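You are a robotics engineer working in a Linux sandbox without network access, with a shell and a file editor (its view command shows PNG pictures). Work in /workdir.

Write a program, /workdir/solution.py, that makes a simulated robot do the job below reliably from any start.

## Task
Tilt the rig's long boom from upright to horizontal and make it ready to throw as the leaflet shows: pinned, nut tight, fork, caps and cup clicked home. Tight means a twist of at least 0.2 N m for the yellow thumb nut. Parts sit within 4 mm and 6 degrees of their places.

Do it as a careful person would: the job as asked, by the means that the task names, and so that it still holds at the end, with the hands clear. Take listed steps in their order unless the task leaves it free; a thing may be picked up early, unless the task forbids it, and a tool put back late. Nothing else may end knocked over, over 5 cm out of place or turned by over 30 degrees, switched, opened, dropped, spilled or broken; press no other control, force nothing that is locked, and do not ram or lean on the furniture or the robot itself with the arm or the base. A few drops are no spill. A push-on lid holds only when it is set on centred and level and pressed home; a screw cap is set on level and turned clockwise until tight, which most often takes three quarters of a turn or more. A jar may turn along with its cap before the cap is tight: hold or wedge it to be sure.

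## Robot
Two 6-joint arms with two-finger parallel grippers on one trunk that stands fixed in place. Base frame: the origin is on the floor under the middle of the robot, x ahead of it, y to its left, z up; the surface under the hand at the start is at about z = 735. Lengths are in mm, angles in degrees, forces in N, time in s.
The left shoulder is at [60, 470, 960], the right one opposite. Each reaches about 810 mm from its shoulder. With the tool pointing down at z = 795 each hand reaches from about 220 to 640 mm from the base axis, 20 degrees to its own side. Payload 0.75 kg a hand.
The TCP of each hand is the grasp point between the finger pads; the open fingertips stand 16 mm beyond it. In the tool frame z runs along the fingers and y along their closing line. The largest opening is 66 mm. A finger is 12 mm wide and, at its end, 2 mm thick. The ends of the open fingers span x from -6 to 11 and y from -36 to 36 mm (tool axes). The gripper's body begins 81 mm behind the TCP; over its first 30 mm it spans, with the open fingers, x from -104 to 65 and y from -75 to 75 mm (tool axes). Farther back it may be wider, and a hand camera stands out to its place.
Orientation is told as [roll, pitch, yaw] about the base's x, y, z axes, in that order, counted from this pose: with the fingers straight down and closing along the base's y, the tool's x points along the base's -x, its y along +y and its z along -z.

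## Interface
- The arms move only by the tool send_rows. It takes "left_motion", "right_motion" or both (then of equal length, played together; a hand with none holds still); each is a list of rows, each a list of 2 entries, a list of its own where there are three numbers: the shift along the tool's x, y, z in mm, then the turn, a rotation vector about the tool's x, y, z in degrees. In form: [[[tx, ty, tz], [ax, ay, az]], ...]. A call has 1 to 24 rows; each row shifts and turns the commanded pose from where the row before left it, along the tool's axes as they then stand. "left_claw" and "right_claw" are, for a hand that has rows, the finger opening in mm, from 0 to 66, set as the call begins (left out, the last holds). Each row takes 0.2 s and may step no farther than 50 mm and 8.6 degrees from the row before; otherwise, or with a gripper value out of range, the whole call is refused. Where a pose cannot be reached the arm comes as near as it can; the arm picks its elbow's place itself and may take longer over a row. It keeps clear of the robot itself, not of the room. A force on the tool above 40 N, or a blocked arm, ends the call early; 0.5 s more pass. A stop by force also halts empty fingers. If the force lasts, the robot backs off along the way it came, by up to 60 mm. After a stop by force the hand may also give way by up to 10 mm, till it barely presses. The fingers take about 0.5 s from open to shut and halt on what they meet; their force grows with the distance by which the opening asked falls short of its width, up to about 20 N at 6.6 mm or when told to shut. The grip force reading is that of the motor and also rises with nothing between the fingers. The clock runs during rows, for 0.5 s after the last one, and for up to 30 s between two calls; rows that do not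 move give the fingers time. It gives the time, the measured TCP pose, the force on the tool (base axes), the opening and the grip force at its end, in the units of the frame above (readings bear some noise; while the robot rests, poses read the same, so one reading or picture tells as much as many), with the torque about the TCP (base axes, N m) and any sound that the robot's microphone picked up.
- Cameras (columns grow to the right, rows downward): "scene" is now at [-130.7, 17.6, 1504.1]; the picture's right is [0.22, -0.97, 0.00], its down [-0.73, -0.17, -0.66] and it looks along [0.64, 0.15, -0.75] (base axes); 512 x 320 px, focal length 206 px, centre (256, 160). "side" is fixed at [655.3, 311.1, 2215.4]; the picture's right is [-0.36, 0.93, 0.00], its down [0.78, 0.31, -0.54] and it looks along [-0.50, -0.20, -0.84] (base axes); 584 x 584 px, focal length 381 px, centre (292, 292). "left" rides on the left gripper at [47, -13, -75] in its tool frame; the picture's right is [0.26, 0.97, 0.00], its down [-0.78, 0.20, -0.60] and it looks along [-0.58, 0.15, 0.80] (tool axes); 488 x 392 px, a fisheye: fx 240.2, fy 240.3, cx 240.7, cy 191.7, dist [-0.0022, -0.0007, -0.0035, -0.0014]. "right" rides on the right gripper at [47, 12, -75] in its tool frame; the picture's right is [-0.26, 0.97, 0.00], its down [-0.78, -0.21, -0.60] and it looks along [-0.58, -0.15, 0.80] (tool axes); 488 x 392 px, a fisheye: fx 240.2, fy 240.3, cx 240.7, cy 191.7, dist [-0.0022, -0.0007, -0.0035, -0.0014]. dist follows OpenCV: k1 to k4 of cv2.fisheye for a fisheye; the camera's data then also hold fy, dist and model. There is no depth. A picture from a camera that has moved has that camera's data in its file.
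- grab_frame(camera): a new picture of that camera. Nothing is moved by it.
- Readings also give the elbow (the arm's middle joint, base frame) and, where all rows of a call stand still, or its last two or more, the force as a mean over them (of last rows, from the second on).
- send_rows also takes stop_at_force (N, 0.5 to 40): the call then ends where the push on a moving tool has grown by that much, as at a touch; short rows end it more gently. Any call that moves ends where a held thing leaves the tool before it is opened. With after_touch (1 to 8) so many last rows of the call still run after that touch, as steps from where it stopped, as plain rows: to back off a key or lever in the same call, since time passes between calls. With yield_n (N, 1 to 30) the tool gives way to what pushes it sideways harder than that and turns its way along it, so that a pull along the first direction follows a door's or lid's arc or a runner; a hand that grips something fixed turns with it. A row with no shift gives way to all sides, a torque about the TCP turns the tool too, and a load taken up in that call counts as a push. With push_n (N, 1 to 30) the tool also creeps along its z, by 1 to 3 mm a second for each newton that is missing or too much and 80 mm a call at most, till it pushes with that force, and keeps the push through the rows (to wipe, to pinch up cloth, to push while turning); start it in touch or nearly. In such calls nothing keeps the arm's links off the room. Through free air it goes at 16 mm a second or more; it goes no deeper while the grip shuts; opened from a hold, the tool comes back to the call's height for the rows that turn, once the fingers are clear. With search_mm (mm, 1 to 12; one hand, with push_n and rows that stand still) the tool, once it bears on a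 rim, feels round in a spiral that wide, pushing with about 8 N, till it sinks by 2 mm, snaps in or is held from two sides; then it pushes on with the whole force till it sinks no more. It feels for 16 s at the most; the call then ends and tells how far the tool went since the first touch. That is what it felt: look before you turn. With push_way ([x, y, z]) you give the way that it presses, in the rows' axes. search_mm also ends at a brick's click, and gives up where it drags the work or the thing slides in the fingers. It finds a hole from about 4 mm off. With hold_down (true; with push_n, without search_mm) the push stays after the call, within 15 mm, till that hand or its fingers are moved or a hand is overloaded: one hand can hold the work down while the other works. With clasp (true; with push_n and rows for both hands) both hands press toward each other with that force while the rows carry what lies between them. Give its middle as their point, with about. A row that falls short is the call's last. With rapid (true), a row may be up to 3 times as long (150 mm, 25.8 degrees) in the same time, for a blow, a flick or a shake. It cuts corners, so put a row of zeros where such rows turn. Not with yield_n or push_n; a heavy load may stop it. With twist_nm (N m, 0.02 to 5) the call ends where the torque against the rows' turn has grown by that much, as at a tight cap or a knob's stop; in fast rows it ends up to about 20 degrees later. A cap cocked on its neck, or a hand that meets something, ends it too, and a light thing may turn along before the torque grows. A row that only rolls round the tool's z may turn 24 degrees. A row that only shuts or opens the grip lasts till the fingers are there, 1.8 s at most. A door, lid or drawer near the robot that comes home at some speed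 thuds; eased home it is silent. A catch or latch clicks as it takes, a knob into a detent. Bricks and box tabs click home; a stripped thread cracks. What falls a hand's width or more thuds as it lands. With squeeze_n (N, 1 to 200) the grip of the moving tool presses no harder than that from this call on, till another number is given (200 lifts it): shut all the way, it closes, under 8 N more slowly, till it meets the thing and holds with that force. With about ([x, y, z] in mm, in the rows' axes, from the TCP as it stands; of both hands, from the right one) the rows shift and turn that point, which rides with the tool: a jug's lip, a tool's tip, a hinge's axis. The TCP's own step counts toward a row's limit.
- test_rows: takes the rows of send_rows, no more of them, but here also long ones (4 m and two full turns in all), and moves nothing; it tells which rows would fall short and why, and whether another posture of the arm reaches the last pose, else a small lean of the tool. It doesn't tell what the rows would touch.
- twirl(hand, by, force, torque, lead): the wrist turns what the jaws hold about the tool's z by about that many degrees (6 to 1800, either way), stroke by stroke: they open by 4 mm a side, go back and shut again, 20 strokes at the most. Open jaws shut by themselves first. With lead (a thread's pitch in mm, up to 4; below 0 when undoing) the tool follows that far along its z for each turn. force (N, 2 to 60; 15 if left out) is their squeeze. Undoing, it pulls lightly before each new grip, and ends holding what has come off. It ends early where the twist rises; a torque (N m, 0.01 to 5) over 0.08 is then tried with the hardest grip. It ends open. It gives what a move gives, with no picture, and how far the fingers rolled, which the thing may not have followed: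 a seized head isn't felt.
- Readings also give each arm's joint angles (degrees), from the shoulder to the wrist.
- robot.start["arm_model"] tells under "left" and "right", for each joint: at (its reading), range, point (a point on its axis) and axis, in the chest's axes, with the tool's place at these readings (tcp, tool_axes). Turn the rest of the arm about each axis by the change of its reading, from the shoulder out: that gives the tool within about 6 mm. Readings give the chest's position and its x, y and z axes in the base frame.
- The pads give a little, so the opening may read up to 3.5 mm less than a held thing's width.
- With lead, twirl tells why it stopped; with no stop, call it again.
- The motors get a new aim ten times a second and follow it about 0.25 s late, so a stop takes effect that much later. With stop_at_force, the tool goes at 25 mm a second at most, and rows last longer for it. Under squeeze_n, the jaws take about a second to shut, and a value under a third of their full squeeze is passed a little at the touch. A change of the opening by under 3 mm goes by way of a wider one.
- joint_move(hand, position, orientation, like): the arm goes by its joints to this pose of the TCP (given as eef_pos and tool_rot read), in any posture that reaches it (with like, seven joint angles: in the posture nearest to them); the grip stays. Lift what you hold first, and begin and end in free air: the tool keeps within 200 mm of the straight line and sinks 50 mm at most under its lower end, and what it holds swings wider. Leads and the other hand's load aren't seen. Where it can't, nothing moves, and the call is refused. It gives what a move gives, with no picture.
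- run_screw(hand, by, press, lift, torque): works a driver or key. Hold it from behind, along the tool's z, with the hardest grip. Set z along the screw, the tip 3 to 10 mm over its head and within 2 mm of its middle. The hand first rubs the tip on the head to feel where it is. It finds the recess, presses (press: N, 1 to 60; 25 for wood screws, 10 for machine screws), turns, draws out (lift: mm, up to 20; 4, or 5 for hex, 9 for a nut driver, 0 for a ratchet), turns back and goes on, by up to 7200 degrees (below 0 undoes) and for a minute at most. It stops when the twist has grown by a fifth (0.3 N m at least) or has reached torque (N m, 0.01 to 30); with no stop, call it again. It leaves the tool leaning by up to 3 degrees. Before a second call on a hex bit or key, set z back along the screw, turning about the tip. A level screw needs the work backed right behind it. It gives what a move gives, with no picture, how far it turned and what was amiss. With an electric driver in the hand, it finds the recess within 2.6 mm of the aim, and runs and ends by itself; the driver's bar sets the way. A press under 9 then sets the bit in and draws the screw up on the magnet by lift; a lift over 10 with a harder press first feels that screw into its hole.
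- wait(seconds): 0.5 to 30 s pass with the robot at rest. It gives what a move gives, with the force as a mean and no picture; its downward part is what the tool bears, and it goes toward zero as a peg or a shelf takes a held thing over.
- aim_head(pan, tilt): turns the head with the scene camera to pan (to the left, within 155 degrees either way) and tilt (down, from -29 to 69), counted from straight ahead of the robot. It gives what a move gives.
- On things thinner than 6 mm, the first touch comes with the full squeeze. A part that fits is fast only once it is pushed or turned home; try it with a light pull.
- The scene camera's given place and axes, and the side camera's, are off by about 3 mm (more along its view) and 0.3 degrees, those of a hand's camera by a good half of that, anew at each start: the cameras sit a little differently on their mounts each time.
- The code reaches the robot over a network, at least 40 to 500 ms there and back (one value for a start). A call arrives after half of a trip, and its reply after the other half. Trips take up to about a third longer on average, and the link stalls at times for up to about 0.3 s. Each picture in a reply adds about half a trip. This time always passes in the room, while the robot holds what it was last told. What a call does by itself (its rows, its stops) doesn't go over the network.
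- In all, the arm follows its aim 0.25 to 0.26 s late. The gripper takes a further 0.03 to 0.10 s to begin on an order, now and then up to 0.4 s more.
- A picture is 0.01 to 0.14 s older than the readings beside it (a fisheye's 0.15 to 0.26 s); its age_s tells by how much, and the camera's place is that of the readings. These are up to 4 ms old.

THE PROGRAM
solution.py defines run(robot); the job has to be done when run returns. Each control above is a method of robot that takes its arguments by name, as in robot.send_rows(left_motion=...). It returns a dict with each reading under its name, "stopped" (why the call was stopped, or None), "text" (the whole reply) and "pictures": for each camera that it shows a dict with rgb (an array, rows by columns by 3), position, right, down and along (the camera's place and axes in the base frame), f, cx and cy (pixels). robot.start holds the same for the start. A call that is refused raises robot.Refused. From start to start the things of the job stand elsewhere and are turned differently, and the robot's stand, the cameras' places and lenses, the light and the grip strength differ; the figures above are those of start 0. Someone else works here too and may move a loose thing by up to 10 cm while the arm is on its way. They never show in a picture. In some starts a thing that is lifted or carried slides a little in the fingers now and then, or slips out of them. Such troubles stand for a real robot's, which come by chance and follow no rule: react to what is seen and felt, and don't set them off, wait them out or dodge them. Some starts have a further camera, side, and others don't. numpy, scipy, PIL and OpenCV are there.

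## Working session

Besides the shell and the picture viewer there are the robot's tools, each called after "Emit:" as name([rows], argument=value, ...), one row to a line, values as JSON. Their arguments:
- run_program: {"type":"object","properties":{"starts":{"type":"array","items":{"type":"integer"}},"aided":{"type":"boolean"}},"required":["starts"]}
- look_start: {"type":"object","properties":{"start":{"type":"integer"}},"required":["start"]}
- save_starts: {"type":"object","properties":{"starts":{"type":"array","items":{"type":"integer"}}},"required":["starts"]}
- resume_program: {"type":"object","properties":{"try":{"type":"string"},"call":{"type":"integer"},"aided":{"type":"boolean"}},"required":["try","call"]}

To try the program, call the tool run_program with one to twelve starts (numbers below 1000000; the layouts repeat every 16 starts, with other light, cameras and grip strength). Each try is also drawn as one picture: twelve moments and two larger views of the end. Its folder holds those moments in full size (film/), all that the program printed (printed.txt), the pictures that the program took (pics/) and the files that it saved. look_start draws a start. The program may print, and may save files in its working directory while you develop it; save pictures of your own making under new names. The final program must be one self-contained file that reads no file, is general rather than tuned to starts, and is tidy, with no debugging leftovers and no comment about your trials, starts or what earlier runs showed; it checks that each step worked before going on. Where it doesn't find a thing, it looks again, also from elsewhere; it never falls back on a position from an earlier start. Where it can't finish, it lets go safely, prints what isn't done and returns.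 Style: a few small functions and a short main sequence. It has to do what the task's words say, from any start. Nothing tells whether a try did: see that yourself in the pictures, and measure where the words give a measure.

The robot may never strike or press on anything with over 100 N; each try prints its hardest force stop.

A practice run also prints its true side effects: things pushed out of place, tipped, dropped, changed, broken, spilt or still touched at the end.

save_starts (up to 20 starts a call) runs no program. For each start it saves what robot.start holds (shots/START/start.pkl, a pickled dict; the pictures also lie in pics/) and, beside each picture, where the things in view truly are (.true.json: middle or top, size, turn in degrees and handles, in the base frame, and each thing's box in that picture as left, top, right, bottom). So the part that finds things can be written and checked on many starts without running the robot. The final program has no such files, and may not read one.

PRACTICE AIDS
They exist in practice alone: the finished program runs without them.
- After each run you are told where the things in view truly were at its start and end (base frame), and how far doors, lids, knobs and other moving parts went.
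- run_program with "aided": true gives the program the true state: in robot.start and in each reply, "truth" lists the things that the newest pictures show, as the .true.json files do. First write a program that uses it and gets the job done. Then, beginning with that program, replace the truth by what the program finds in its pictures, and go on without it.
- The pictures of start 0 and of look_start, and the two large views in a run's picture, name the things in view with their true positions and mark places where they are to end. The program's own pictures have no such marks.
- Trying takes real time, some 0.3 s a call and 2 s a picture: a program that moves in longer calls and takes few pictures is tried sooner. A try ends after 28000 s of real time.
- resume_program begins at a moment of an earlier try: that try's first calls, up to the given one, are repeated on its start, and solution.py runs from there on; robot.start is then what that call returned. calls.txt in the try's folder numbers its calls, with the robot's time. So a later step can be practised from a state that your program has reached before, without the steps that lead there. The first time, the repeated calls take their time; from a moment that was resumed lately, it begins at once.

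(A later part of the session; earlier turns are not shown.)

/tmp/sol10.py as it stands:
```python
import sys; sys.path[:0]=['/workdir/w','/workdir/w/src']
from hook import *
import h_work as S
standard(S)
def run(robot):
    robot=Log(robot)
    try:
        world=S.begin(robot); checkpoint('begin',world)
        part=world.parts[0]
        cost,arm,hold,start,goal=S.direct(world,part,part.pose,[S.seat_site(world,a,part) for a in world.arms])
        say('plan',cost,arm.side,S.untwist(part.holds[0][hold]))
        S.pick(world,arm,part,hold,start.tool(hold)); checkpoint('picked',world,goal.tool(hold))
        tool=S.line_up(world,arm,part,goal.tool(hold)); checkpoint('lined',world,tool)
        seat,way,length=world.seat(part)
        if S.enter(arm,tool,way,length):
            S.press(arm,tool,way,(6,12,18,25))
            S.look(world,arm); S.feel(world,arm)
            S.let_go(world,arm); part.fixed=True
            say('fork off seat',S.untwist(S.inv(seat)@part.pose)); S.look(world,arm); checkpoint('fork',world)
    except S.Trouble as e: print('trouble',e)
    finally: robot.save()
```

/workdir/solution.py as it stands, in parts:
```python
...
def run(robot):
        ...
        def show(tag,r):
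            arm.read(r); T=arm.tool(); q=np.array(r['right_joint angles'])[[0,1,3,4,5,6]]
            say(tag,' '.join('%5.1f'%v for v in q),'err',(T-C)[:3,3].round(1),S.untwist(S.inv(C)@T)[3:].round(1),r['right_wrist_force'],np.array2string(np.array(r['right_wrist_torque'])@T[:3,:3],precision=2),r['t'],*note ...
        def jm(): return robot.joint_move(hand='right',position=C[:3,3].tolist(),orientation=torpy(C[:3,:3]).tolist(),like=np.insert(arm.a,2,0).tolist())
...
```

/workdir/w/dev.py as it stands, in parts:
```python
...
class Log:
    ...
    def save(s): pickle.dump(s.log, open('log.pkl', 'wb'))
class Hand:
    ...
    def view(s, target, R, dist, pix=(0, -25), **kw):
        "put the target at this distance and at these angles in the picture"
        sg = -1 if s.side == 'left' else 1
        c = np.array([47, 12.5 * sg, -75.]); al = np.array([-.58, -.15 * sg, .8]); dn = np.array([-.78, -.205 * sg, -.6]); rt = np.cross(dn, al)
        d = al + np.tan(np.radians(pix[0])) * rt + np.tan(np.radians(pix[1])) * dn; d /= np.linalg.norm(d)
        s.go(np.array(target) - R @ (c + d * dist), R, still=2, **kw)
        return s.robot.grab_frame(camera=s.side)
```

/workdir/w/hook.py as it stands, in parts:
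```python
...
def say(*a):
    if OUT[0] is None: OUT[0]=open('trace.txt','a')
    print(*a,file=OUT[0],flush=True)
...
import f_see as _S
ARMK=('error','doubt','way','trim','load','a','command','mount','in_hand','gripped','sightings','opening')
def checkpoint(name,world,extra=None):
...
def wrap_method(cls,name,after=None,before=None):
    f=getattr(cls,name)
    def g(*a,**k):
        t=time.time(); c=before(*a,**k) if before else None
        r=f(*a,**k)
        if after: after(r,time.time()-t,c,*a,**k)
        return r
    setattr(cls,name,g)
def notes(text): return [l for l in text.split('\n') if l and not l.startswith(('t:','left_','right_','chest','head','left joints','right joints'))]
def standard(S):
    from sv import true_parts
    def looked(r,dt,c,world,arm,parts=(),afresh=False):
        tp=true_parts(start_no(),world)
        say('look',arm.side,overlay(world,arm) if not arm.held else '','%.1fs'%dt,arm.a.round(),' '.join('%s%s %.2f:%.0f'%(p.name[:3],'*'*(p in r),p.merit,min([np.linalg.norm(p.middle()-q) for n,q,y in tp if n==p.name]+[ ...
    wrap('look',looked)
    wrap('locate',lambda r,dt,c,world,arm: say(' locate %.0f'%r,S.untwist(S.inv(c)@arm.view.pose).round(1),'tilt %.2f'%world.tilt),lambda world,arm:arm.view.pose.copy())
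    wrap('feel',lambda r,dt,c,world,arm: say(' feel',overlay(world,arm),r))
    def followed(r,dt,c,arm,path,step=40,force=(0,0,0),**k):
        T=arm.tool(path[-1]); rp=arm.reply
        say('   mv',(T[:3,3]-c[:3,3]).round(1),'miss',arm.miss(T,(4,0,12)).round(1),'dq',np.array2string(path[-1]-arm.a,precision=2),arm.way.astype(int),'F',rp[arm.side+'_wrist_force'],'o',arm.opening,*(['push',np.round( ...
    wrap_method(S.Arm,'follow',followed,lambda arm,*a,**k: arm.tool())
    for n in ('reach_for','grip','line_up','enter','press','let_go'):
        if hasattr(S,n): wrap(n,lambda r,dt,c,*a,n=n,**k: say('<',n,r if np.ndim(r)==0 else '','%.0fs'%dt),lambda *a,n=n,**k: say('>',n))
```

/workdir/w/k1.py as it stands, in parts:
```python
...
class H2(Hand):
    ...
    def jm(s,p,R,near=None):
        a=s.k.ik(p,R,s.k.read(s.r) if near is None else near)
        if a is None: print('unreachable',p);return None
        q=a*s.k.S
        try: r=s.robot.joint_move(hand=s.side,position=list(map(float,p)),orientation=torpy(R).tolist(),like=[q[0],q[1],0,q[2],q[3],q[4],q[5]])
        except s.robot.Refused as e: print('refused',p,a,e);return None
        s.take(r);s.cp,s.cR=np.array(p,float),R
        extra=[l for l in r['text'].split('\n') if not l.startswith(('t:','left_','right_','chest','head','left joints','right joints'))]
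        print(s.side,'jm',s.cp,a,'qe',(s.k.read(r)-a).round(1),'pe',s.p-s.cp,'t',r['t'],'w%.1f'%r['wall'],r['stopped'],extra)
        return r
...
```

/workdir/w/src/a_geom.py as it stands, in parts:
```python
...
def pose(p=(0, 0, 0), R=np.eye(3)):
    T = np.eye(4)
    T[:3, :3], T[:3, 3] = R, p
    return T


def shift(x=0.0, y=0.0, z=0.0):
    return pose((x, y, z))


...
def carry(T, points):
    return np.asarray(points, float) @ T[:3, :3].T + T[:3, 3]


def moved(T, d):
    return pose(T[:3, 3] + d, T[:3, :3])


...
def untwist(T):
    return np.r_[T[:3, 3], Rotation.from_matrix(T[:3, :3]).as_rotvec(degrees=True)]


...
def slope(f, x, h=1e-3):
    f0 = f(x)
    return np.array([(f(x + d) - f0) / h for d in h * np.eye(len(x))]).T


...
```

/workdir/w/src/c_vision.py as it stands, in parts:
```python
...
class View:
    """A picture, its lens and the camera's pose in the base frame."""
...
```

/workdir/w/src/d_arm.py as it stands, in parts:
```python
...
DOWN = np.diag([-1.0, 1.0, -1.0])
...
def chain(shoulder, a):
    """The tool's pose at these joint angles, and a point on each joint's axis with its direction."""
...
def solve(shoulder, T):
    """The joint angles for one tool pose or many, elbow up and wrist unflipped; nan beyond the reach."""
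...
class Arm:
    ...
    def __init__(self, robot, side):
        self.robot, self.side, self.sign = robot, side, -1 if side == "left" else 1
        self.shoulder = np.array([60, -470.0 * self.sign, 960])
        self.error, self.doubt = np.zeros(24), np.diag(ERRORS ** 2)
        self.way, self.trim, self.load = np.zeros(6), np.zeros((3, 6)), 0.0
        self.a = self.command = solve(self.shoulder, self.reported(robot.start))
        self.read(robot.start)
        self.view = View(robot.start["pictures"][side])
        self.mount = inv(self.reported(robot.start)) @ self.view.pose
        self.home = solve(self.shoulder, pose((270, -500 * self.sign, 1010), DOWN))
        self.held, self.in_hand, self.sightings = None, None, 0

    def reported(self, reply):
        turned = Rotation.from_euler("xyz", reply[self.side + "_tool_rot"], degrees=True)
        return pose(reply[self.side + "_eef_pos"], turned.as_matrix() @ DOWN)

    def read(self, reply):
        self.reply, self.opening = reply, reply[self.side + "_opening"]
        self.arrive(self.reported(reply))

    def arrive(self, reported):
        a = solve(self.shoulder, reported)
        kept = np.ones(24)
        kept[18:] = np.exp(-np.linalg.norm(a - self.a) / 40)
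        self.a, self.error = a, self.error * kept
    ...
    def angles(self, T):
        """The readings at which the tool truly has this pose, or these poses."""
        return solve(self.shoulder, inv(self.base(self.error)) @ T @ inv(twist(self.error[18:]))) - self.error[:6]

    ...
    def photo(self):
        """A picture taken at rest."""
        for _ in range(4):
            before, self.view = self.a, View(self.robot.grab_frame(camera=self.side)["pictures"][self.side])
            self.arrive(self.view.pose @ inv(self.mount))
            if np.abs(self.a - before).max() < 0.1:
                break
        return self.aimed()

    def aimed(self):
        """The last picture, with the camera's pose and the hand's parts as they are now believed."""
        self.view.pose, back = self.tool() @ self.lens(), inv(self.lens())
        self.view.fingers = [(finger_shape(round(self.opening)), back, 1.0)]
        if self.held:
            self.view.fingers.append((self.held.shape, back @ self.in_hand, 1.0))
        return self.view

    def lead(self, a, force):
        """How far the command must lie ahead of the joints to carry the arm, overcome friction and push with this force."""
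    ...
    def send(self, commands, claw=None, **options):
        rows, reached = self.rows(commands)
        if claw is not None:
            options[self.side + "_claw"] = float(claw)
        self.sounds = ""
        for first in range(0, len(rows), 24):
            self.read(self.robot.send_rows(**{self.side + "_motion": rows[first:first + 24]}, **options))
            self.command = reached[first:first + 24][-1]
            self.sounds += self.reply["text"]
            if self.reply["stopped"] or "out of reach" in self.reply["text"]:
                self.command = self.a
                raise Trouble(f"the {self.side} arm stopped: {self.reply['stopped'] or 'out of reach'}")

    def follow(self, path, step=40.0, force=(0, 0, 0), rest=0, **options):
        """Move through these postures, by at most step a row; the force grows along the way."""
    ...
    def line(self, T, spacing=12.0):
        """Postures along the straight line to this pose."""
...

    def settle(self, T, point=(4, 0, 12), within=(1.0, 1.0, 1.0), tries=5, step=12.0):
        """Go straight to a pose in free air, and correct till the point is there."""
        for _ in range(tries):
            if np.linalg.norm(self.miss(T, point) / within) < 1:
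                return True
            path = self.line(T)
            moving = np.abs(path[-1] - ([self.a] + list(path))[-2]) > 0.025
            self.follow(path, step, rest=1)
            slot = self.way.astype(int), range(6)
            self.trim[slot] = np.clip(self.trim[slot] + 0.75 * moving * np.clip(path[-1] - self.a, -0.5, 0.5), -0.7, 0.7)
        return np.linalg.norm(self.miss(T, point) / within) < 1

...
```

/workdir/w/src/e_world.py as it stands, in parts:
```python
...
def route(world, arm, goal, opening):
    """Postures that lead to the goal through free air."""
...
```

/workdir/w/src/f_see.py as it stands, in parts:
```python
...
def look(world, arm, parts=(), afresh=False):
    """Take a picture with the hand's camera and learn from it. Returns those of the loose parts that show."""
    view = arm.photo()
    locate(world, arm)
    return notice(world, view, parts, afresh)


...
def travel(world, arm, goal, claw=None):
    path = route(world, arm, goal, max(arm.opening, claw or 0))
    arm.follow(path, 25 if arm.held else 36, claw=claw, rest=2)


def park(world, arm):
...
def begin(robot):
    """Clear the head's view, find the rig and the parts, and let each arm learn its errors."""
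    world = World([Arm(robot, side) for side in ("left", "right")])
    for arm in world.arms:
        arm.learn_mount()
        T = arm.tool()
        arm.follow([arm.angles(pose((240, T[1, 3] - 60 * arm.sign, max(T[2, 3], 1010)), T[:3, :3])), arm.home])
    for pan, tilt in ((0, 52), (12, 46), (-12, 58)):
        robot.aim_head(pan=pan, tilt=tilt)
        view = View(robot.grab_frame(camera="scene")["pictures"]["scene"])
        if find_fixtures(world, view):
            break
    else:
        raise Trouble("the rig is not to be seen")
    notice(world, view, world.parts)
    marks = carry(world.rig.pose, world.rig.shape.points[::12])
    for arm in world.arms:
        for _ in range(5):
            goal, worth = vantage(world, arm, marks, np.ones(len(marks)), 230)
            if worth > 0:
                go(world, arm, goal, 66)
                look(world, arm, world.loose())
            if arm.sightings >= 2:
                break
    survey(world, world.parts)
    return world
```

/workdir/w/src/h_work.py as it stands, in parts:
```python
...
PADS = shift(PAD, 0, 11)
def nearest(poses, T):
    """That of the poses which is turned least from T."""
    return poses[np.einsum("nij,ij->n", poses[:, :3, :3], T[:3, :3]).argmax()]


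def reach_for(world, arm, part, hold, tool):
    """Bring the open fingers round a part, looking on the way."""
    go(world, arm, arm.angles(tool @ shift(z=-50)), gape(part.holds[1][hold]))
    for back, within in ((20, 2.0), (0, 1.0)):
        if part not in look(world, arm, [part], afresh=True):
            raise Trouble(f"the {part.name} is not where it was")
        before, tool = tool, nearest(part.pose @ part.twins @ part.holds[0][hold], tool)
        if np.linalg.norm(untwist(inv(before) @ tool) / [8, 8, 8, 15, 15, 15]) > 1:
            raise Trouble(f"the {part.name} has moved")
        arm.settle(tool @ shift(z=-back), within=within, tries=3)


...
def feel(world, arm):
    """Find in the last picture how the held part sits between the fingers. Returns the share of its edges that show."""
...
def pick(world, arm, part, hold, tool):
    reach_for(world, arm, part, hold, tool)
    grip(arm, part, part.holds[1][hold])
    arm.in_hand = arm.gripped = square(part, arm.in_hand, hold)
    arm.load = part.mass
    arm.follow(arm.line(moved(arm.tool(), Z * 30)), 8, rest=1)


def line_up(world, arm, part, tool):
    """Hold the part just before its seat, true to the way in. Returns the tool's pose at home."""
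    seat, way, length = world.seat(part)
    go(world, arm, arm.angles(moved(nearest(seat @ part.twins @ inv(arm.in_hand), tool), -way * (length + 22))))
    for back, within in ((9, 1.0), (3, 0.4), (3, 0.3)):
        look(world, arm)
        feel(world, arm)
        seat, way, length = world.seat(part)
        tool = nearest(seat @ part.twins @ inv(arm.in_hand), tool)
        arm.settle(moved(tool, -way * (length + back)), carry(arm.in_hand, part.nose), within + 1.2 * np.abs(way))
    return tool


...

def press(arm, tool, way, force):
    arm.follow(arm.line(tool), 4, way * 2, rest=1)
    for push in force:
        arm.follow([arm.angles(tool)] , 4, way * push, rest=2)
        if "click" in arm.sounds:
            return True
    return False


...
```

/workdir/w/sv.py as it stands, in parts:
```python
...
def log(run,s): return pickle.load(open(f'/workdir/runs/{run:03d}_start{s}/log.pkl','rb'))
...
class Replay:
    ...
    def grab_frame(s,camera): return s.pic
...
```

```bash
cd /workdir/w; cat > /tmp/b.py <<'E'
from jd import *
np.set_printoptions(precision=4,suppress=True,linewidth=200)
L=log(12,0)
J=[(k,r) for n,k,r in L if n=='joint_move'][3:]
for k,r in J:
    R=Rotation.from_euler('xyz',k['orientation'],degrees=True).as_matrix()@DOWN
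    print(np.round(k['orientation'],2),Rotation.from_matrix(R).as_quat(),R.ravel(),r['right_wrist_force'][0],r['right_joint angles'][-1])
print(J[0][0]); print(J[0][1]['text'])
print(open('/workdir/runs/012_start0/trace.txt').read().split('\n')[112:146].__str__().replace("', '","\n")[:10])
E
python - < /tmp/b.py; sed -n 113,146p ../runs/012_start0/trace.txt | cut -c1-100 | sed 's/  */ /g'
```

```text
[ 35.7    6.55 -41.55] [0.3534 0.8823 0.3054 0.0577] [-0.7435  0.5884  0.3178  0.659   0.5636  0.4981  0.114   0.5798 -0.8068] -4.6 30.0
[ 35.69   6.62 -41.65] [0.3544 0.8819 0.3055 0.0574] [-0.7422  0.59    0.3178  0.6601  0.5622  0.4981  0.1152  0.5795 -0.8068] -3.3 30.0
[ 35.68   6.69 -41.75] [0.3553 0.8816 0.3056 0.0571] [-0.741   0.5915  0.3178  0.6613  0.5608  0.4981  0.1164  0.5793 -0.8068] 2.5 30.1
[ 35.67   6.76 -41.85] [0.3562 0.8812 0.3056 0.0568] [-0.7398  0.5931  0.3178  0.6625  0.5594  0.4981  0.1176  0.5791 -0.8068] 3.0 30.1
[ 35.66   6.83 -41.94] [0.3571 0.8808 0.3057 0.0565] [-0.7385  0.5946  0.3178  0.6637  0.558   0.4981  0.1189  0.5788 -0.8068] 2.7 30.1
[ 35.65   6.9  -42.04] [0.3581 0.8804 0.3057 0.0561] [-0.7373  0.5962  0.3178  0.6648  0.5566  0.4981  0.1201  0.5786 -0.8068] 3.3 30.1
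[ 35.63   6.97 -42.14] [0.359  0.8801 0.3058 0.0558] [-0.736   0.5977  0.3178  0.666   0.5552  0.4981  0.1213  0.5783 -0.8068] -6.4 30.7
[ 35.62   7.04 -42.24] [0.3599 0.8797 0.3058 0.0555] [-0.7348  0.5992  0.3178  0.6672  0.5539  0.4981  0.1225  0.5781 -0.8068] -5.9 30.7
[ 35.61   7.11 -42.34] [0.3608 0.8793 0.3059 0.0552] [-0.7335  0.6008  0.3178  0.6683  0.5525  0.4981  0.1237  0.5778 -0.8068] -5.0 30.7
[ 35.6    7.18 -42.44] [0.3617 0.8789 0.306  0.0549] [-0.7323  0.6023  0.3178  0.6695  0.5511  0.4981  0.1249  0.5775 -0.8068] -5.6 30.7
[ 35.59   7.25 -42.53] [0.3627 0.8785 0.306  0.0545] [-0.731   0.6039  0.3178  0.6706  0.5497  0.4981  0.1261  0.5773 -0.8068] -5.5 30.7
[ 35.57   7.32 -42.63] [0.3636 0.8782 0.3061 0.0542] [-0.7297  0.6054  0.3178  0.6718  0.5482  0.4981  0.1273  0.577  -0.8068] -2.6 31.6
[ 35.56   7.39 -42.73] [0.3645 0.8778 0.3061 0.0539] [-0.7285  0.6069  0.3178  0.6729  0.5468  0.4981  0.1285  0.5767 -0.8068] -1.9 31.6
[ 35.55   7.45 -42.83] [0.3654 0.8774 0.3062 0.0536] [-0.7272  0.6084  0.3178  0.6741  0.5454  0.4981  0.1297  0.5765 -0.8068] -2.1 31.6
[ 35.54   7.52 -42.93] [0.3663 0.877  0.3062 0.0533] [-0.7259  0.61    0.3178  0.6752  0.544   0.4981  0.131   0.5762 -0.8068] -1.9 31.6
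{'hand': 'right', 'position': [614.7307414779971, -369.23450175230175, 958.6075130357183], 'orientation': [35.70364238324827, 6.546224730049973, -41.551347016400214], 'like': [0.0031195012689834542, 29.93288677755428, 0.0, 74.55918771384745, 34.98788134040786, 60.20333479385867, 30.104769154586204]}
t: 32.0
left_eef_pos: [332.5, 121.2, 994.9]
left_tool_rot: [0.7, 0.5, 0.0]
left_wrist_force: [-0.2, 0.1, -0.2]
left_wrist_torque: [0.0, -0.01, -0.01]
left_opening: 66.0
left_grasp_force: 0.1
left_joint angles: [52.0, 17.6, 0.0, 78.8, 0.0, 84.5, 51.9]
left_elbow: [149.7, 355.4, 1227.7]
right_eef_pos: [612.4, -370.5, 952.8]
right_tool_rot: [35.0, 7.2, -41.5]
right_wrist_force: [-4.6, -0.5, 1.5]
right_wrist_torque: [0.1, 0.17, 0.13]
right_opening: 66.0
right_grasp_force: 0.1
right_joint angles: [0.0, 29.9, 0.0, 74.6, 35.0, 60.2, 30.0]
right_elbow: [262.6, -468.3, 1189.2]
chest position: [-0.1, -0.1, 959.9]
chest axes: [[1.0, 0.0, 0.0], [0.0, 1.0, 0.0], [0.0, 0.0, 1.0]]
head pan, tilt: [13.0, 48.6]
['z+1  -0.
z+1 -0.1 30.4 76.1 34.9 59.5 31.4 err [ -1.9 -0.1 -20.1] [1.8 0.9 1.1] [-1.5, -0.2, -2.3] [-0
z+1 -0.1 30.4 76.1 34.9 59.5 31.4 err [ -1.6 -0.5 -20.8] [1.8 0.9 1.1] [3.5, 1.0, -1.6] [-0.0
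z+1 -0.1 30.4 76.1 34.9 59.7 31.4 err [ -2.1 -0.3 -21.2] [1.9 1.1 1.1] [-1.5, 0.3, -2.5] [-0.
z+1 -0.1 30.4 76.0 34.9 59.7 31.4 err [ -2. -0.4 -21.5] [1.8 1.1 1.1] [-0.7, 0.6, -2.9] [-0.
z+1 -0.2 30.4 76.0 34.9 59.8 31.4 err [ -2.2 -0.3 -21.6] [1.8 1.1 1.1] [-0.5, 1.5, -3.3] [-0.
z+1 -0.2 30.3 76.0 34.9 59.8 31.5 err [ -2.3 -0.3 -21.8] [1.8 1.1 1.1] [-1.5, 0.8, -2.2] [-0.
z+1 -0.2 30.3 75.9 34.9 59.9 31.5 err [ -2.1 -0.4 -22.2] [1.8 1.1 1.1] [-1.0, 0.3, -2.4] [-0.
z+1 -0.2 30.3 75.9 34.9 59.9 31.5 err [ -2.1 -0.4 -22.5] [1.8 1.1 1.1] [4.6, 1.1, -2.3] [-0.0
z+1 -0.2 30.3 75.9 34.9 60.0 31.5 err [ -2.4 -0.4 -22.9] [1.8 1.1 1.1] [1.3, 0.6, -3.1] [-0.1
z+1 -0.2 30.3 75.9 34.9 60.0 31.5 err [ -2.2 -0.3 -23. ] [1.8 1.1 1.1] [1.6, -0.3, -2.2] [-0.
z+1 -0.2 30.3 75.9 34.9 60.2 31.7 err [ -2.7 -0.3 -23.5] [1.9 1.2 1.2] [0.3, -0.3, -2.4] [-0.
z+1 -0.2 30.2 75.8 34.8 60.2 31.7 err [ -2.6 -0.4 -23.7] [1.9 1.2 1.3] [-1.8, 0.1, -3.4] [-0.
z-1 -0.2 30.2 75.7 34.8 60.3 31.8 err [ -2.1 -0.7 -21.9] [1.8 1.1 1.2] [-4.6, 0.5, -3.9] [-0.
z-1 -0.2 30.2 75.6 34.8 60.3 31.8 err [ -1.9 -0.7 -20.8] [1.8 1. 1.1] [-3.4, 0.5, -3.5] [-0.
z-1 -0.2 30.2 75.6 34.8 60.3 31.8 err [ -1.9 -0.5 -20.1] [1.7 1.1 1.1] [0.3, -0.6, -1.4] [-0.
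z-1 -0.2 30.2 75.6 34.8 60.3 31.8 err [ -1.8 -0.5 -19.2] [1.7 1.1 1.1] [0.4, -0.8, -1.6] [-0.
z-1 -0.2 30.2 75.5 34.8 60.3 31.8 err [ -1.7 -0.5 -18.4] [1.7 1.1 1.1] [1.2, 0.1, -1.4] [0.03
z-1 -0.2 30.1 75.5 34.8 60.2 31.8 err [ -1.3 -0.7 -17.6] [1.7 0.9 1.1] [2.7, 0.1, 0.3] [0.14 
z-1 -0.2 30.1 75.5 34.8 60.2 31.8 err [ -1.2 -0.8 -16.9] [1.6 0.9 1.1] [2.9, 0.2, 0.4] [ 0.13
z-1 -0.2 30.1 75.6 34.8 60.0 31.6 err [ -0.8 -0.9 -16.3] [1.5 0.8 0.9] [6.6, -0.3, 0.7] [ 0.1
z-1 -0.2 30.1 75.6 34.8 59.9 31.5 err [ -0.8 -0.7 -15.8] [1.5 0.7 0.8] [5.8, 0.0, 1.7] [ 0.17
z-1 -0.2 30.1 75.6 34.8 59.9 31.5 err [ -0.9 -0.8 -15.4] [1.5 0.7 0.8] [5.2, 0.2, -0.2] [ 0.1
z-1 -0.2 30.1 75.7 34.8 59.9 31.5 err [ -1. -0.8 -14.8] [1.5 0.7 0.8] [4.7, -0.3, 0.3] [ 0.1
z-1 -0.2 30.1 75.7 34.9 59.8 31.4 err [ -0.7 -0.8 -14.2] [1.4 0.7 0.7] [6.6, -0.1, 0.5] [0.17
z-1 -0.2 30.1 76.0 35.0 59.6 31.2 err [ -1.3 -0.9 -15. ] [1.5 0.8 0.8] [7.0, -0.3, 2.1] [ 0.1
z-1 -0.2 30.1 76.1 35.0 59.5 31.2 err [ -1.3 -1. -14.6] [1.4 0.7 0.7] [6.1, 0.6, 1.0] [ 0.15
z-1 -0.2 30.1 76.1 35.0 59.5 31.2 err [ -1.4 -1. -14.1] [1.5 0.7 0.8] [5.5, 0.4, 0.1] [0.14 
z-1 -0.2 30.1 76.1 35.0 59.5 31.2 err [ -1.4 -1. -13.6] [1.5 0.7 0.8] [0.7, -0.2, 1.4] [ 0.1
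z-1 -0.2 30.1 76.1 35.0 59.5 31.2 err [ -1.3 -1. -12.9] [1.4 0.6 0.8] [2.6, -0.1, 0.5] [ 0.1
z-1 -0.2 30.1 76.1 35.1 59.4 31.0 err [ -1.1 -1. -12.4] [1.4 0.7 0.7] [6.2, 0.5, 1.1] [0.17 
z-1 -0.2 30.1 76.2 35.1 59.3 30.9 err [ -0.8 -1. -11.8] [1.3 0.6 0.6] [5.3, 0.2, 1.8] [ 0.16
z-1 -0.2 30.1 76.2 35.1 59.3 30.9 err [ -1.2 -0.8 -11.2] [1.3 0.6 0.6] [5.2, 0.5, 1.5] [ 0.16
```

```bash
cd /workdir/w; python - <<'E'
p='src/d_arm.py'; s=open(p).read()
s=s.replace('''        for _ in range(4):
            before, self.view = self.a, View(self.robot.grab_frame(camera=self.side)["pictures"][self.side])
            self.arrive(self.view.pose @ inv(self.mount))
            if np.abs(self.a - before).max() < 0.1:
                break
        return self.aimed()
''','''        for _ in range(5):
            before = self.a
            self.read(self.robot.wait(seconds=0.5))
            if np.abs(self.a - before).max() < 0.15:
                break
        self.view = View(self.robot.grab_frame(camera=self.side)["pictures"][self.side])
        return self.aimed()
''')
s=s.replace('''        self.reply, self.opening = reply, reply[self.side + "_opening"]
        self.arrive(self.reported(reply))

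    def arrive(self, reported):
        a = solve(self.shoulder, reported)
        kept = np.ones(24)
''','''        self.reply, self.opening = reply, reply[self.side + "_opening"]
        a, kept = solve(self.shoulder, self.reported(reply)), np.ones(24)
''')
s=s.replace("self.held, self.in_hand, self.sightings = None, None, 0","self.held, self.in_hand, self.sightings, self.adrift = None, None, 0, True")
s=s.replace('''                self.command = self.a
                raise''','''                self.command, self.adrift = self.a, True
                raise''')
i=s.index('    def settle(')
s=s[:i]+'''    def anchor(self):
        """In free air, give the arm a command that is known exactly."""
        T = chain(self.shoulder, self.a)[0]
        turned = Rotation.from_matrix(T[:3, :3] @ DOWN).as_euler("xyz", degrees=True)
        self.command, self.adrift = self.a, False
        self.read(self.robot.joint_move(hand=self.side, position=T[:3, 3].tolist(), orientation=turned.tolist(),
                                        like=np.insert(self.a, 2, 0).tolist()))

    def move(self, path, step=10.0, **options):
        """Follow a path in free air, and learn from where the joints come to rest."""
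        start = self.a
        self.follow(path, step, rest=2, **options)
        slot, driven = (self.way.astype(int), range(6)), (path[-1] - start) * self.way > 0.3
        self.trim[slot] = np.clip(self.trim[slot] + 0.6 * driven * (path[-1] - self.a) * (not self.adrift), -1.5, 1.5)

    def nudge(self, d):
        """Shift the command without turning it."""
        self.send([solve(self.shoulder, moved(chain(self.shoulder, self.command)[0], d))] * 2)

    def glide(self, T, point, way, short=0.0, within=1.0, pace=3.0):
        """Slide a point of the tool along its line to pose T, till it is so far short of it. Returns False if it is held back."""
        slack, waits = 0.0, 0
        while slack < 8:
            miss = self.miss(T, point)
            ahead, aside = miss @ way - short, miss - way * (miss @ way)
            off = np.linalg.norm(aside)
            waiting = off > within + 0.3 * max(ahead, 0) and slack < 2 and waits < 10
            if ahead < 0.5 and not waiting:
                return True
            waits += waiting
            step = np.clip(0.7 * ahead + 0.3, 0, 0.3 if waiting else pace)
            self.nudge(way * step + aside * (0.8 if slack < 2 else 0) * min(1, 3 / max(off, 0.1)))
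            gained = (miss - self.miss(T, point)) @ way
            slack = 0.0 if gained > max(0.6 * step, 0.3) else max(slack + step - gained, 0)
        return False

    def relax(self, claw=None, rows=1, **options):
        """Stop pushing, and set the fingers."""
        self.way = np.zeros(6)
        self.send([self.a + self.lead(self.a, (0, 0, 0))] * rows, claw, **options)
'''
open(p,'w').write(s)
p='src/f_see.py'; s=open(p).read()
s=s.replace('''    path = route(world, arm, goal, max(arm.opening, claw or 0))
    arm.follow(path, 25 if arm.held else 36, claw=claw, rest=2)''','''    path = route(world, arm, goal, max(arm.opening, claw or 0))
    arm.move(path, 25 if arm.held else 36, claw=claw)
    if arm.adrift:
        arm.anchor()''')
s=s.replace('''        T = arm.tool()
        arm.follow([arm.angles(''','''        arm.anchor()
        T = arm.tool()
        arm.follow([arm.angles(''')
open(p,'w').write(s)
p='src/h_work.py'; s=open(p).read()
s=s.replace('''    for back, within in ((20, 2.0), (0, 1.0)):''','''    for back in (22, 8):''')
s=s.replace('''        arm.settle(tool @ shift(z=-back), within=within, tries=3)
''','''        arm.move(arm.line(tool @ shift(z=-back)))
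    arm.glide(tool, PADS[:3, 3], tool[:3, 2], within=1.2)
''')
s=s.replace("arm.follow(arm.line(moved(arm.tool(), Z * 30)), 8, rest=1)","arm.move(arm.line(moved(arm.tool(), Z * 30)))")
i=s.index('    for back, within in ((9, 1.0)'); j=s.index('def press(')
s=s[:i]+'''    for back in (10, 4):
        look(world, arm)
        feel(world, arm)
        seat, way, length = world.seat(part)
        tool = nearest(seat @ part.twins @ inv(arm.in_hand), tool)
        if back > 5:
            arm.move(arm.line(moved(tool, -way * (length + back))))
    return tool


def short_of(arm, tool, way):
    return arm.miss(tool, carry(arm.in_hand, arm.held.nose)) @ way


def enter(arm, tool, way, length):
    """Lead the part's nose into its seat. Returns whether it went in."""
    nose = carry(arm.in_hand, arm.held.nose)
    arm.glide(tool, nose, way, length + 1.5, 0.4)
    return arm.glide(tool, nose, way, length - 4, 0.5, 1.5)


'''+s[j:]
open(p,'w').write(s)
p='hook.py'; s=open(p).read()
s=s.replace("'sightings','opening')","'sightings','opening','adrift')")
s=s.replace("    for n in ('reach_for'",'''    G=[None]
    def glide0(arm,T,point,way,short=0,*a,**k): G[0]=(T,point,way); say('  glide',short,arm.miss(T,point).round(1),'rot',S.untwist(S.inv(arm.tool())@T)[3:].round(1))
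    wrap_method(S.Arm,'glide',lambda r,*a,**k: say('  glide ->',r),glide0)
    wrap_method(S.Arm,'nudge',lambda r,dt,c,arm,d: say('    n',d.round(1),arm.miss(*G[0][:2]).round(1),*notes(arm.sounds)))
    for n in ('reach_for\'''')
open(p,'w').write(s)
E
cp /tmp/sol10.py ../solution.py
```

```text
(no output)
```

Emit:
run_program(starts=[0])

```text
start 0: the program ran to its end; ended at 131 s after 59 calls; force stops 0; side effects: none; picture: runs/013_start0/film.png
truly, at the start (base frame, mm): trigger pin middle [543.0, -321.0, 744.0], turned -45.0 degrees; boom extension middle [346.0, -175.0, 744.0], turned 34.0 degrees; throwing ball middle [413.0, -18.0, 761.0], turned -84.0 degrees; counterweight disc middle [484.0, -135.0, 741.0], turned 76.0 degrees; counterweight disc middle [477.0, 223.0, 741.0], turned 48.0 degrees; counterweight disc middle [336.0, 130.0, 741.0], turned -116.0 degrees; fork post middle [541.0, -173.0, 790.0], turned 99.0 degrees; locking cap middle [406.0, 251.0, 742.0], turned -78.0 degrees; locking cap middle [383.0, 203.0, 742.0], turned -135.0 degrees; ball cup middle [317.0, -13.0, 747.0], turned -176.0 degrees; yellow thumb nut middle [434.0, 134.0, 742.0], turned 129.0 degrees; rig boom middle [509.0, 49.0, 875.0], turned to 55.0 degrees (shut -8.0, open 58.0); boom leaflet middle [747.0, 61.0, 868.0], turned -94.0 degrees
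truly, at the end (base frame, mm): trigger pin middle [543.0, -321.0, 744.0], turned -45.0 degrees; boom extension middle [346.0, -175.0, 744.0], turned 34.0 degrees; throwing ball middle [413.0, -18.0, 761.0], turned -84.0 degrees; counterweight disc middle [484.0, -135.0, 741.0], turned 76.0 degrees; counterweight disc middle [477.0, 223.0, 741.0], turned 48.0 degrees; counterweight disc middle [336.0, 130.0, 741.0], turned -116.0 degrees; fork post middle [509.0, -25.0, 801.0], turned 91.0 degrees; locking cap middle [406.0, 251.0, 742.0], turned -78.0 degrees; locking cap middle [383.0, 203.0, 742.0], turned -135.0 degrees; ball cup middle [317.0, -13.0, 747.0], turned -176.0 degrees; yellow thumb nut middle [434.0, 134.0, 742.0], turned 129.0 degrees; rig boom middle [509.0, 49.0, 875.0], turned to 55.0 degrees (shut -8.0, open 58.0); boom leaflet middle [747.0, 61.0, 868.0], turned -94.0 degrees; headlamp middle [382.0, 579.0, 750.0], turned -80.0 degrees; drive motor middle [451.0, 511.0, 752.0], turned -84.0 degrees; receiver block middle [378.0, 645.0, 746.0], turned -86.0 degrees
truly, parts that move: rig boom turns from -8 (shut) to 58 (open) degrees: 55 at the start, 55 to 55 on the way, 55 at the end
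cp begin 24
cp picked 38
cp lined 45
trouble the right arm stopped: stopped in row 10 (right hand): the held thing left the tool; the commanded pose is now the measured one
```

```bash
cd /workdir; sed -n '/checkpoint begin/,$p' runs/013_start0/trace.txt | cut -c1-200| sed 's/  */ /g'
```

```text
== checkpoint begin call 24
plan 0.1 right [ 0. -6.5 80.6 -100.8 -100.8 -41.8]
> reach_for
 mv [195.6 -62.9 -25.1] miss [-0.9 -0.6 -2.6] dq [-0.14 0.2 0.34 0.42 -0.05 -0.03] [ 1 1 1 1 -1 -1] F [2.3, 0.7, 3.4] o 53.3
 locate 114 [ 0. 0.9 1.4 0. -0. -0.1] tilt 55.05
look right 6 5.3s [12. 47. 69. 51. 71. 77.] for* 0.75:1
 mv [ -6.3 21.7 -20. ] miss [-2.3 0.7 -0.4] dq [ 0.01 0.04 0.23 0.35 0.35 -0.3 ] [ 1 1 1 1 -1 1] F [2.6, -0.4, 2.5] o 53.3
 locate 126 [ 0.2 0.3 0.2 0. -0. -0. ] tilt 55.05
look right 7 3.8s [14. 48. 71. 53. 66. 77.] for* 0.58:1
 mv [-3.2 10.3 -9.6] miss [ 1.5 -0.7 0.8] dq [-0.09 0.1 -0.44 -0.23 0.2 0.35] [ 1 1 -1 1 -1 -1] F [-8.0, -3.3, 1.7] o 53.3
 glide 0 [ 0.7 4.9 -4.9] rot [-0. -0.1 0.1]
 n [ 0.8 2.2 -2.2] [-0.5 2.8 -3. ]
 n [-0.4 2. -2.2] [-0.8 1.3 -1.8]
 n [-0.7 1.1 -1.5] [-0.1 -0.4 0.9]
 glide -> True
< reach_for None 33s
> grip
< grip None 3s
 mv [-0. 0. 30.] miss [-0. -0.2 -0.4] dq [-0.07 -0.08 0.38 0.39 -0.3 -0.32] [ 1 -1 -1 -1 1 1] F [2.5, 0.6, -5.6] o 31.7
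== checkpoint picked call 38
> line_up
 mv [-33.5 147.3 13.6] miss [0.2 0.2 1.4] dq [ 0.08 -0.33 0.36 -0.01 -0.45 0.03] [ 1 1 -1 1 -1 1] F [-5.8, -4.2, 0.8] o 31.7
 locate 224 [ 0.8 0.3 -0.1 -0.1 -0.1 -0. ] tilt 55.03
look right 7.4s [ 32. 49. 64. 52. 52. 100.] 
 feel 8 (np.float64(0.6729222173760815), np.float64(100.61049811111894), array([-0.5, -0.1, 0.5, -0. , 0.2, 0.5]))
 mv [-1.1 -0. -9.8] miss [-0.6 0.3 -1.4] dq [ 0.11 0.23 -0.41 -0.65 0.31 0.38] [ 1 1 1 1 -1 -1] F [0.8, -0.4, 2.2] o 31.7
 locate 228 [-0.1 0.2 0.1 0.1 -0. -0. ] tilt 55.13
look right 3.8s [32. 49. 65. 53. 50. 98.] 
 feel 9 (np.float64(0.6658861163167524), np.float64(99.98256261605334), array([-0.4, -0.2, 0.6, -0.1, 0.4, 0.8]))
< line_up 23s
== checkpoint lined call 45
> enter
 glide 12.5 [ -0. -0.6 -21.7] rot [ 0.3 -0.7 -0.5]
 n [-0. -0.5 -3. ] [ -0.2 -1. -19. ]
 n [-0.1 -0.8 -3. ] [ -0.2 -0.8 -16.8]
 n [-0.2 -0.6 -3. ] [ 0.6 -0.5 -13.9]
 n [ 0.5 -0.4 -0.3] [ 0.9 -0.3 -13.4]
 n [ 0.7 -0.2 -0.3] [ 1.1 -0. -12.6]
 n [ 0.9 -0. -0.3] [ 1.8 0.4 -9.8]
 n [1.4 0.3 0. ] [ 0.8 0. -9.2]
 n [0.6 0. 0. ] [ 0.6 0. -9.2]
 n [0.5 0. 0. ] [ 0.4 -0.1 -9.1]
 glide -> True
 glide 7 [ 0.4 -0.1 -9.1] rot [ 0.2 -0.6 -0.7]
 n [ 0.3 -0.1 -1.5] [-0.2 -0.3 -7.1]
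 glide -> True
< enter True 23s
> press
 mv [-0.8 0.5 -7. ] miss [ 1.1 -0. 0.6] dq [-0.24 0.14 0. 1.08 0.1 -0.49] [ 1 1 -1 -1 -1 -1] F [-10.2, -4.8, 3.5] o 31.7 push [ 0. 0. -2.]
 mv [ 1. -0.1 0.4] miss [0.5 0.4 1.7] dq [-0.31 0.06 0.17 1.74 0.21 -0.62] [-1 1 -1 1 1 -1] F [8.8, 9.8, 6.6] o 31.7 push [ 0. 0. -6.] heard: snap
 mv [0.5 0.3 1.5] miss [0.2 4.5 5.3] dq [-0.65 0.44 -0.06 5.19 0.84 -0.76] [-1 1 1 1 1 -1] F [14.1, 15.7, 10.5] o 32.0 push [ 0. 0. -12.]
```

```bash
cd /workdir; cat > solution.py <<'E'
import sys; sys.path[:0]=['/workdir/w','/workdir/w/src']
from hook import *
import h_work as S
from h_work import *
rng=np.random.default_rng(0)
def smart(arm,point,d,way):
    T,points,axes=chain(arm.shoulder,arm.a); C=chain(arm.shoulder,arm.command)[0]
    J=np.cross(axes,carry(T,point)-points)*RAD; K=slope(lambda t: solve(arm.shoulder,moved(C,t)),np.zeros(3))
    f=np.array([.12,1.1,.45,.15,.18,.15]); t=d
    for spread in (3,1,.3):
        tried=np.vstack([t,t+rng.normal(size=(400,3))*spread]); u=arm.wound*f+tried@K.T
        off=(u-np.clip(u,-f,f))@J-d; off-=.6*np.outer(off@way,way)
        t=tried[(np.sum(off**2,1)+.01*np.sum((tried-d)**2,1)).argmin()]
    a=arm.a; arm.nudge(t); dq=arm.a-a
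    arm.wound=np.clip(arm.wound+(K@t-dq)/f,-1,1); arm.wound=np.where(np.abs(dq)>.2,np.sign(dq),arm.wound)
def run(robot):
    robot=Log(robot); res={}
    try:
        arm=S.Arm(robot,'right'); arm.anchor(); T=arm.tool()
        arm.follow([arm.angles(S.pose((240,T[1,3]-60,1010),T[:3,:3])),arm.home])
        for k,a in enumerate([[0,49,64,52,52,100],[0,44,70,0,62,20],[0,55,50,10,50,0],[0,20,110,0,50,40],[0,35,85,-30,70,-30],[0,47,60,0,30,0]]):
            T0=arm.tool(np.array(a,float)); T0[2,3]=900 if k else 940; point=np.array([4,0,15.]); way=-Z
            for rep in range(2):
              for mode in ('plain','smart'):
                T=moved(T0,rng.normal(size=3)*4)
                arm.move([arm.angles(moved(T,Z*45+rng.normal(size=3)*10))],30); arm.move(arm.line(moved(T,Z*22))); arm.move(arm.line(moved(T,Z*10)))
                arm.read(robot.wait(seconds=3)); arm.wound=arm.way*.9; tr=[]
                for n in range(16):
                    miss=arm.miss(T,point); ahead=miss@way; aside=miss-way*ahead; off=np.linalg.norm(aside); tr.append((ahead,off))
                    if ahead<-1.5: break
                    step=.3 if off>.45+.3*max(ahead-1.5,0) and ahead>0 and n<12 else np.clip(.6*ahead,1.2,3)
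                    d=way*step+.8*aside*min(1,3/max(off,.1))
                    if mode=='plain': arm.nudge(d)
                    else: smart(arm,point,d,way)
                tr=np.array(tr); at=np.interp(0,tr[::-1,0],tr[::-1,1]); res.setdefault(mode,[]).append((at,len(tr)))
                say(k,mode,'%.2f'%at,' '.join('%.1f/%.1f'%tuple(v) for v in tr))
        for m in res: print(m,np.round(np.array(res[m]).T,2).tolist())
    finally: robot.save()
E
```

```text
(no output)
```

Emit:
run_program(starts=[0])

```text
start 0: the program crashed; ended at 183 s after 118 calls; force stops 0; side effects: none; picture: runs/014_start0/film.png
truly, at the start (base frame, mm): trigger pin middle [543.0, -321.0, 744.0], turned -45.0 degrees; boom extension middle [346.0, -175.0, 744.0], turned 34.0 degrees; throwing ball middle [413.0, -18.0, 761.0], turned -84.0 degrees; counterweight disc middle [484.0, -135.0, 741.0], turned 76.0 degrees; counterweight disc middle [477.0, 223.0, 741.0], turned 48.0 degrees; counterweight disc middle [336.0, 130.0, 741.0], turned -116.0 degrees; fork post middle [541.0, -173.0, 790.0], turned 99.0 degrees; locking cap middle [406.0, 251.0, 742.0], turned -78.0 degrees; locking cap middle [383.0, 203.0, 742.0], turned -135.0 degrees; ball cup middle [317.0, -13.0, 747.0], turned -176.0 degrees; yellow thumb nut middle [434.0, 134.0, 742.0], turned 129.0 degrees; rig boom middle [509.0, 49.0, 875.0], turned to 55.0 degrees (shut -8.0, open 58.0); boom leaflet middle [747.0, 61.0, 868.0], turned -94.0 degrees
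truly, at the end (base frame, mm): trigger pin middle [543.0, -321.0, 744.0], turned -45.0 degrees; boom extension middle [346.0, -175.0, 744.0], turned 34.0 degrees; throwing ball middle [413.0, -18.0, 761.0], turned -84.0 degrees; counterweight disc middle [484.0, -135.0, 741.0], turned 76.0 degrees; counterweight disc middle [477.0, 223.0, 741.0], turned 48.0 degrees; counterweight disc middle [336.0, 130.0, 741.0], turned -116.0 degrees; fork post middle [541.0, -173.0, 790.0], turned 99.0 degrees; locking cap middle [406.0, 251.0, 742.0], turned -78.0 degrees; locking cap middle [383.0, 203.0, 742.0], turned -135.0 degrees; ball cup middle [317.0, -13.0, 747.0], turned -176.0 degrees; yellow thumb nut middle [434.0, 134.0, 742.0], turned 129.0 degrees; rig boom middle [509.0, 49.0, 875.0], turned to 55.0 degrees (shut -8.0, open 58.0); red plug middle [455.0, -528.0, 742.0], turned -90.0 degrees; red plug middle [455.0, -632.0, 742.0], turned -90.0 degrees; blue plug middle [457.0, -698.0, 742.0], turned -90.0 degrees; wiring chart middle [793.0, -835.0, 868.0], turned -90.0 degrees
truly, parts that move: rig boom turns from -8 (shut) to 58 (open) degrees: 55 at the start, 55 to 55 on the way, 55 at the end
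  r = _umath_linalg.det(a, signature=signature)
Traceback (most recent call last):
  File "solution.py", line 26, in run
    arm.move([arm.angles(moved(T,Z*45+rng.normal(size=3)*10))],30); arm.move(arm.line(moved(T,Z*22))); arm.move(arm.line(moved(T,Z*10)))
    ~~~~~~~~^^^^^^^^^^^^^^^^^^^^^^^^^^^^^^^^^^^^^^^^^^^^^^^^^^^^^^
  File "/workdir/w/src/d_arm.py", line 220, in move
    self.follow(path, step, rest=2, **options)
    ~~~~~~~~~~~^^^^^^^^^^^^^^^^^^^^^^^^^^^^^^^
  File "/workdir/w/src/d_arm.py", line 186, in follow
    move = untwist(inv(self.tool(a)) @ self.tool(b))
  File "/workdir/w/src/a_geom.py", line 59, in untwist
    return np.r_[T[:3, 3], Rotation.from_matrix(T[:3, :3]).as_rotvec(degrees=True)]
                           ~~~~~~~~~~~~~~~~~~~~^^^^^^^^^^^
  File "scipy/spatial/transform/_rotation.pyx", line 1159, in scipy.spatial.transform._rotation.Rotation.from_matrix
numpy.linalg.LinAlgError: SVD did not converge
```

```bash
cd /workdir; cat runs/014_start0/trace.txt | cut -c1-200
```

```text
0 plain 0.61 6.0/0.7 5.9/0.1 3.8/0.4 1.5/0.6 1.1/0.7 0.1/0.6 -1.0/0.6 -2.2/0.2
0 smart 1.03 8.4/1.2 5.8/0.6 2.1/0.9 1.9/0.9 1.8/0.6 1.8/0.4 -1.9/1.7
0 plain 0.82 11.7/0.5 10.4/0.3 7.5/0.5 5.0/0.7 0.7/0.8 -1.5/0.9 -2.2/0.6
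0 smart 0.51 3.7/0.3 2.9/0.3 1.1/0.3 -0.8/0.7 -1.0/1.2 -1.8/1.4
1 plain 1.25 5.1/1.6 5.0/1.6 5.6/1.0 4.4/0.5 3.4/0.8 2.0/1.7 0.8/1.5 -2.9/0.3
1 smart 0.49 10.6/1.7 6.9/1.0 5.6/0.9 1.6/0.4 1.3/0.9 1.2/0.3 0.8/0.3 -3.0/1.4
1 plain 0.97 9.4/2.4 6.5/2.0 3.3/0.8 2.1/0.6 2.1/1.1 0.3/0.9 -2.0/1.2
1 smart 0.36 8.2/2.1 6.4/0.4 0.2/1.0 0.1/0.3 -0.3/0.6 -2.0/0.4
2 plain 0.43 11.2/0.9 11.5/0.3 11.8/0.8 6.2/0.5 2.8/0.7 -0.7/1.6 0.8/0.8 1.3/0.5 7.1/1.9 4.1/1.6 -0.3/0.4 -0.5/0.4 -0.6/0.4 -4.8/1.1
2 smart 0.19 17.7/1.4 9.4/1.0 7.9/0.3 4.4/0.3 0.1/0.6 0.3/0.2 -2.2/0.4
2 plain 1.82 5.8/1.6 -0.5/1.8 -1.3/0.4 -2.0/0.4
```

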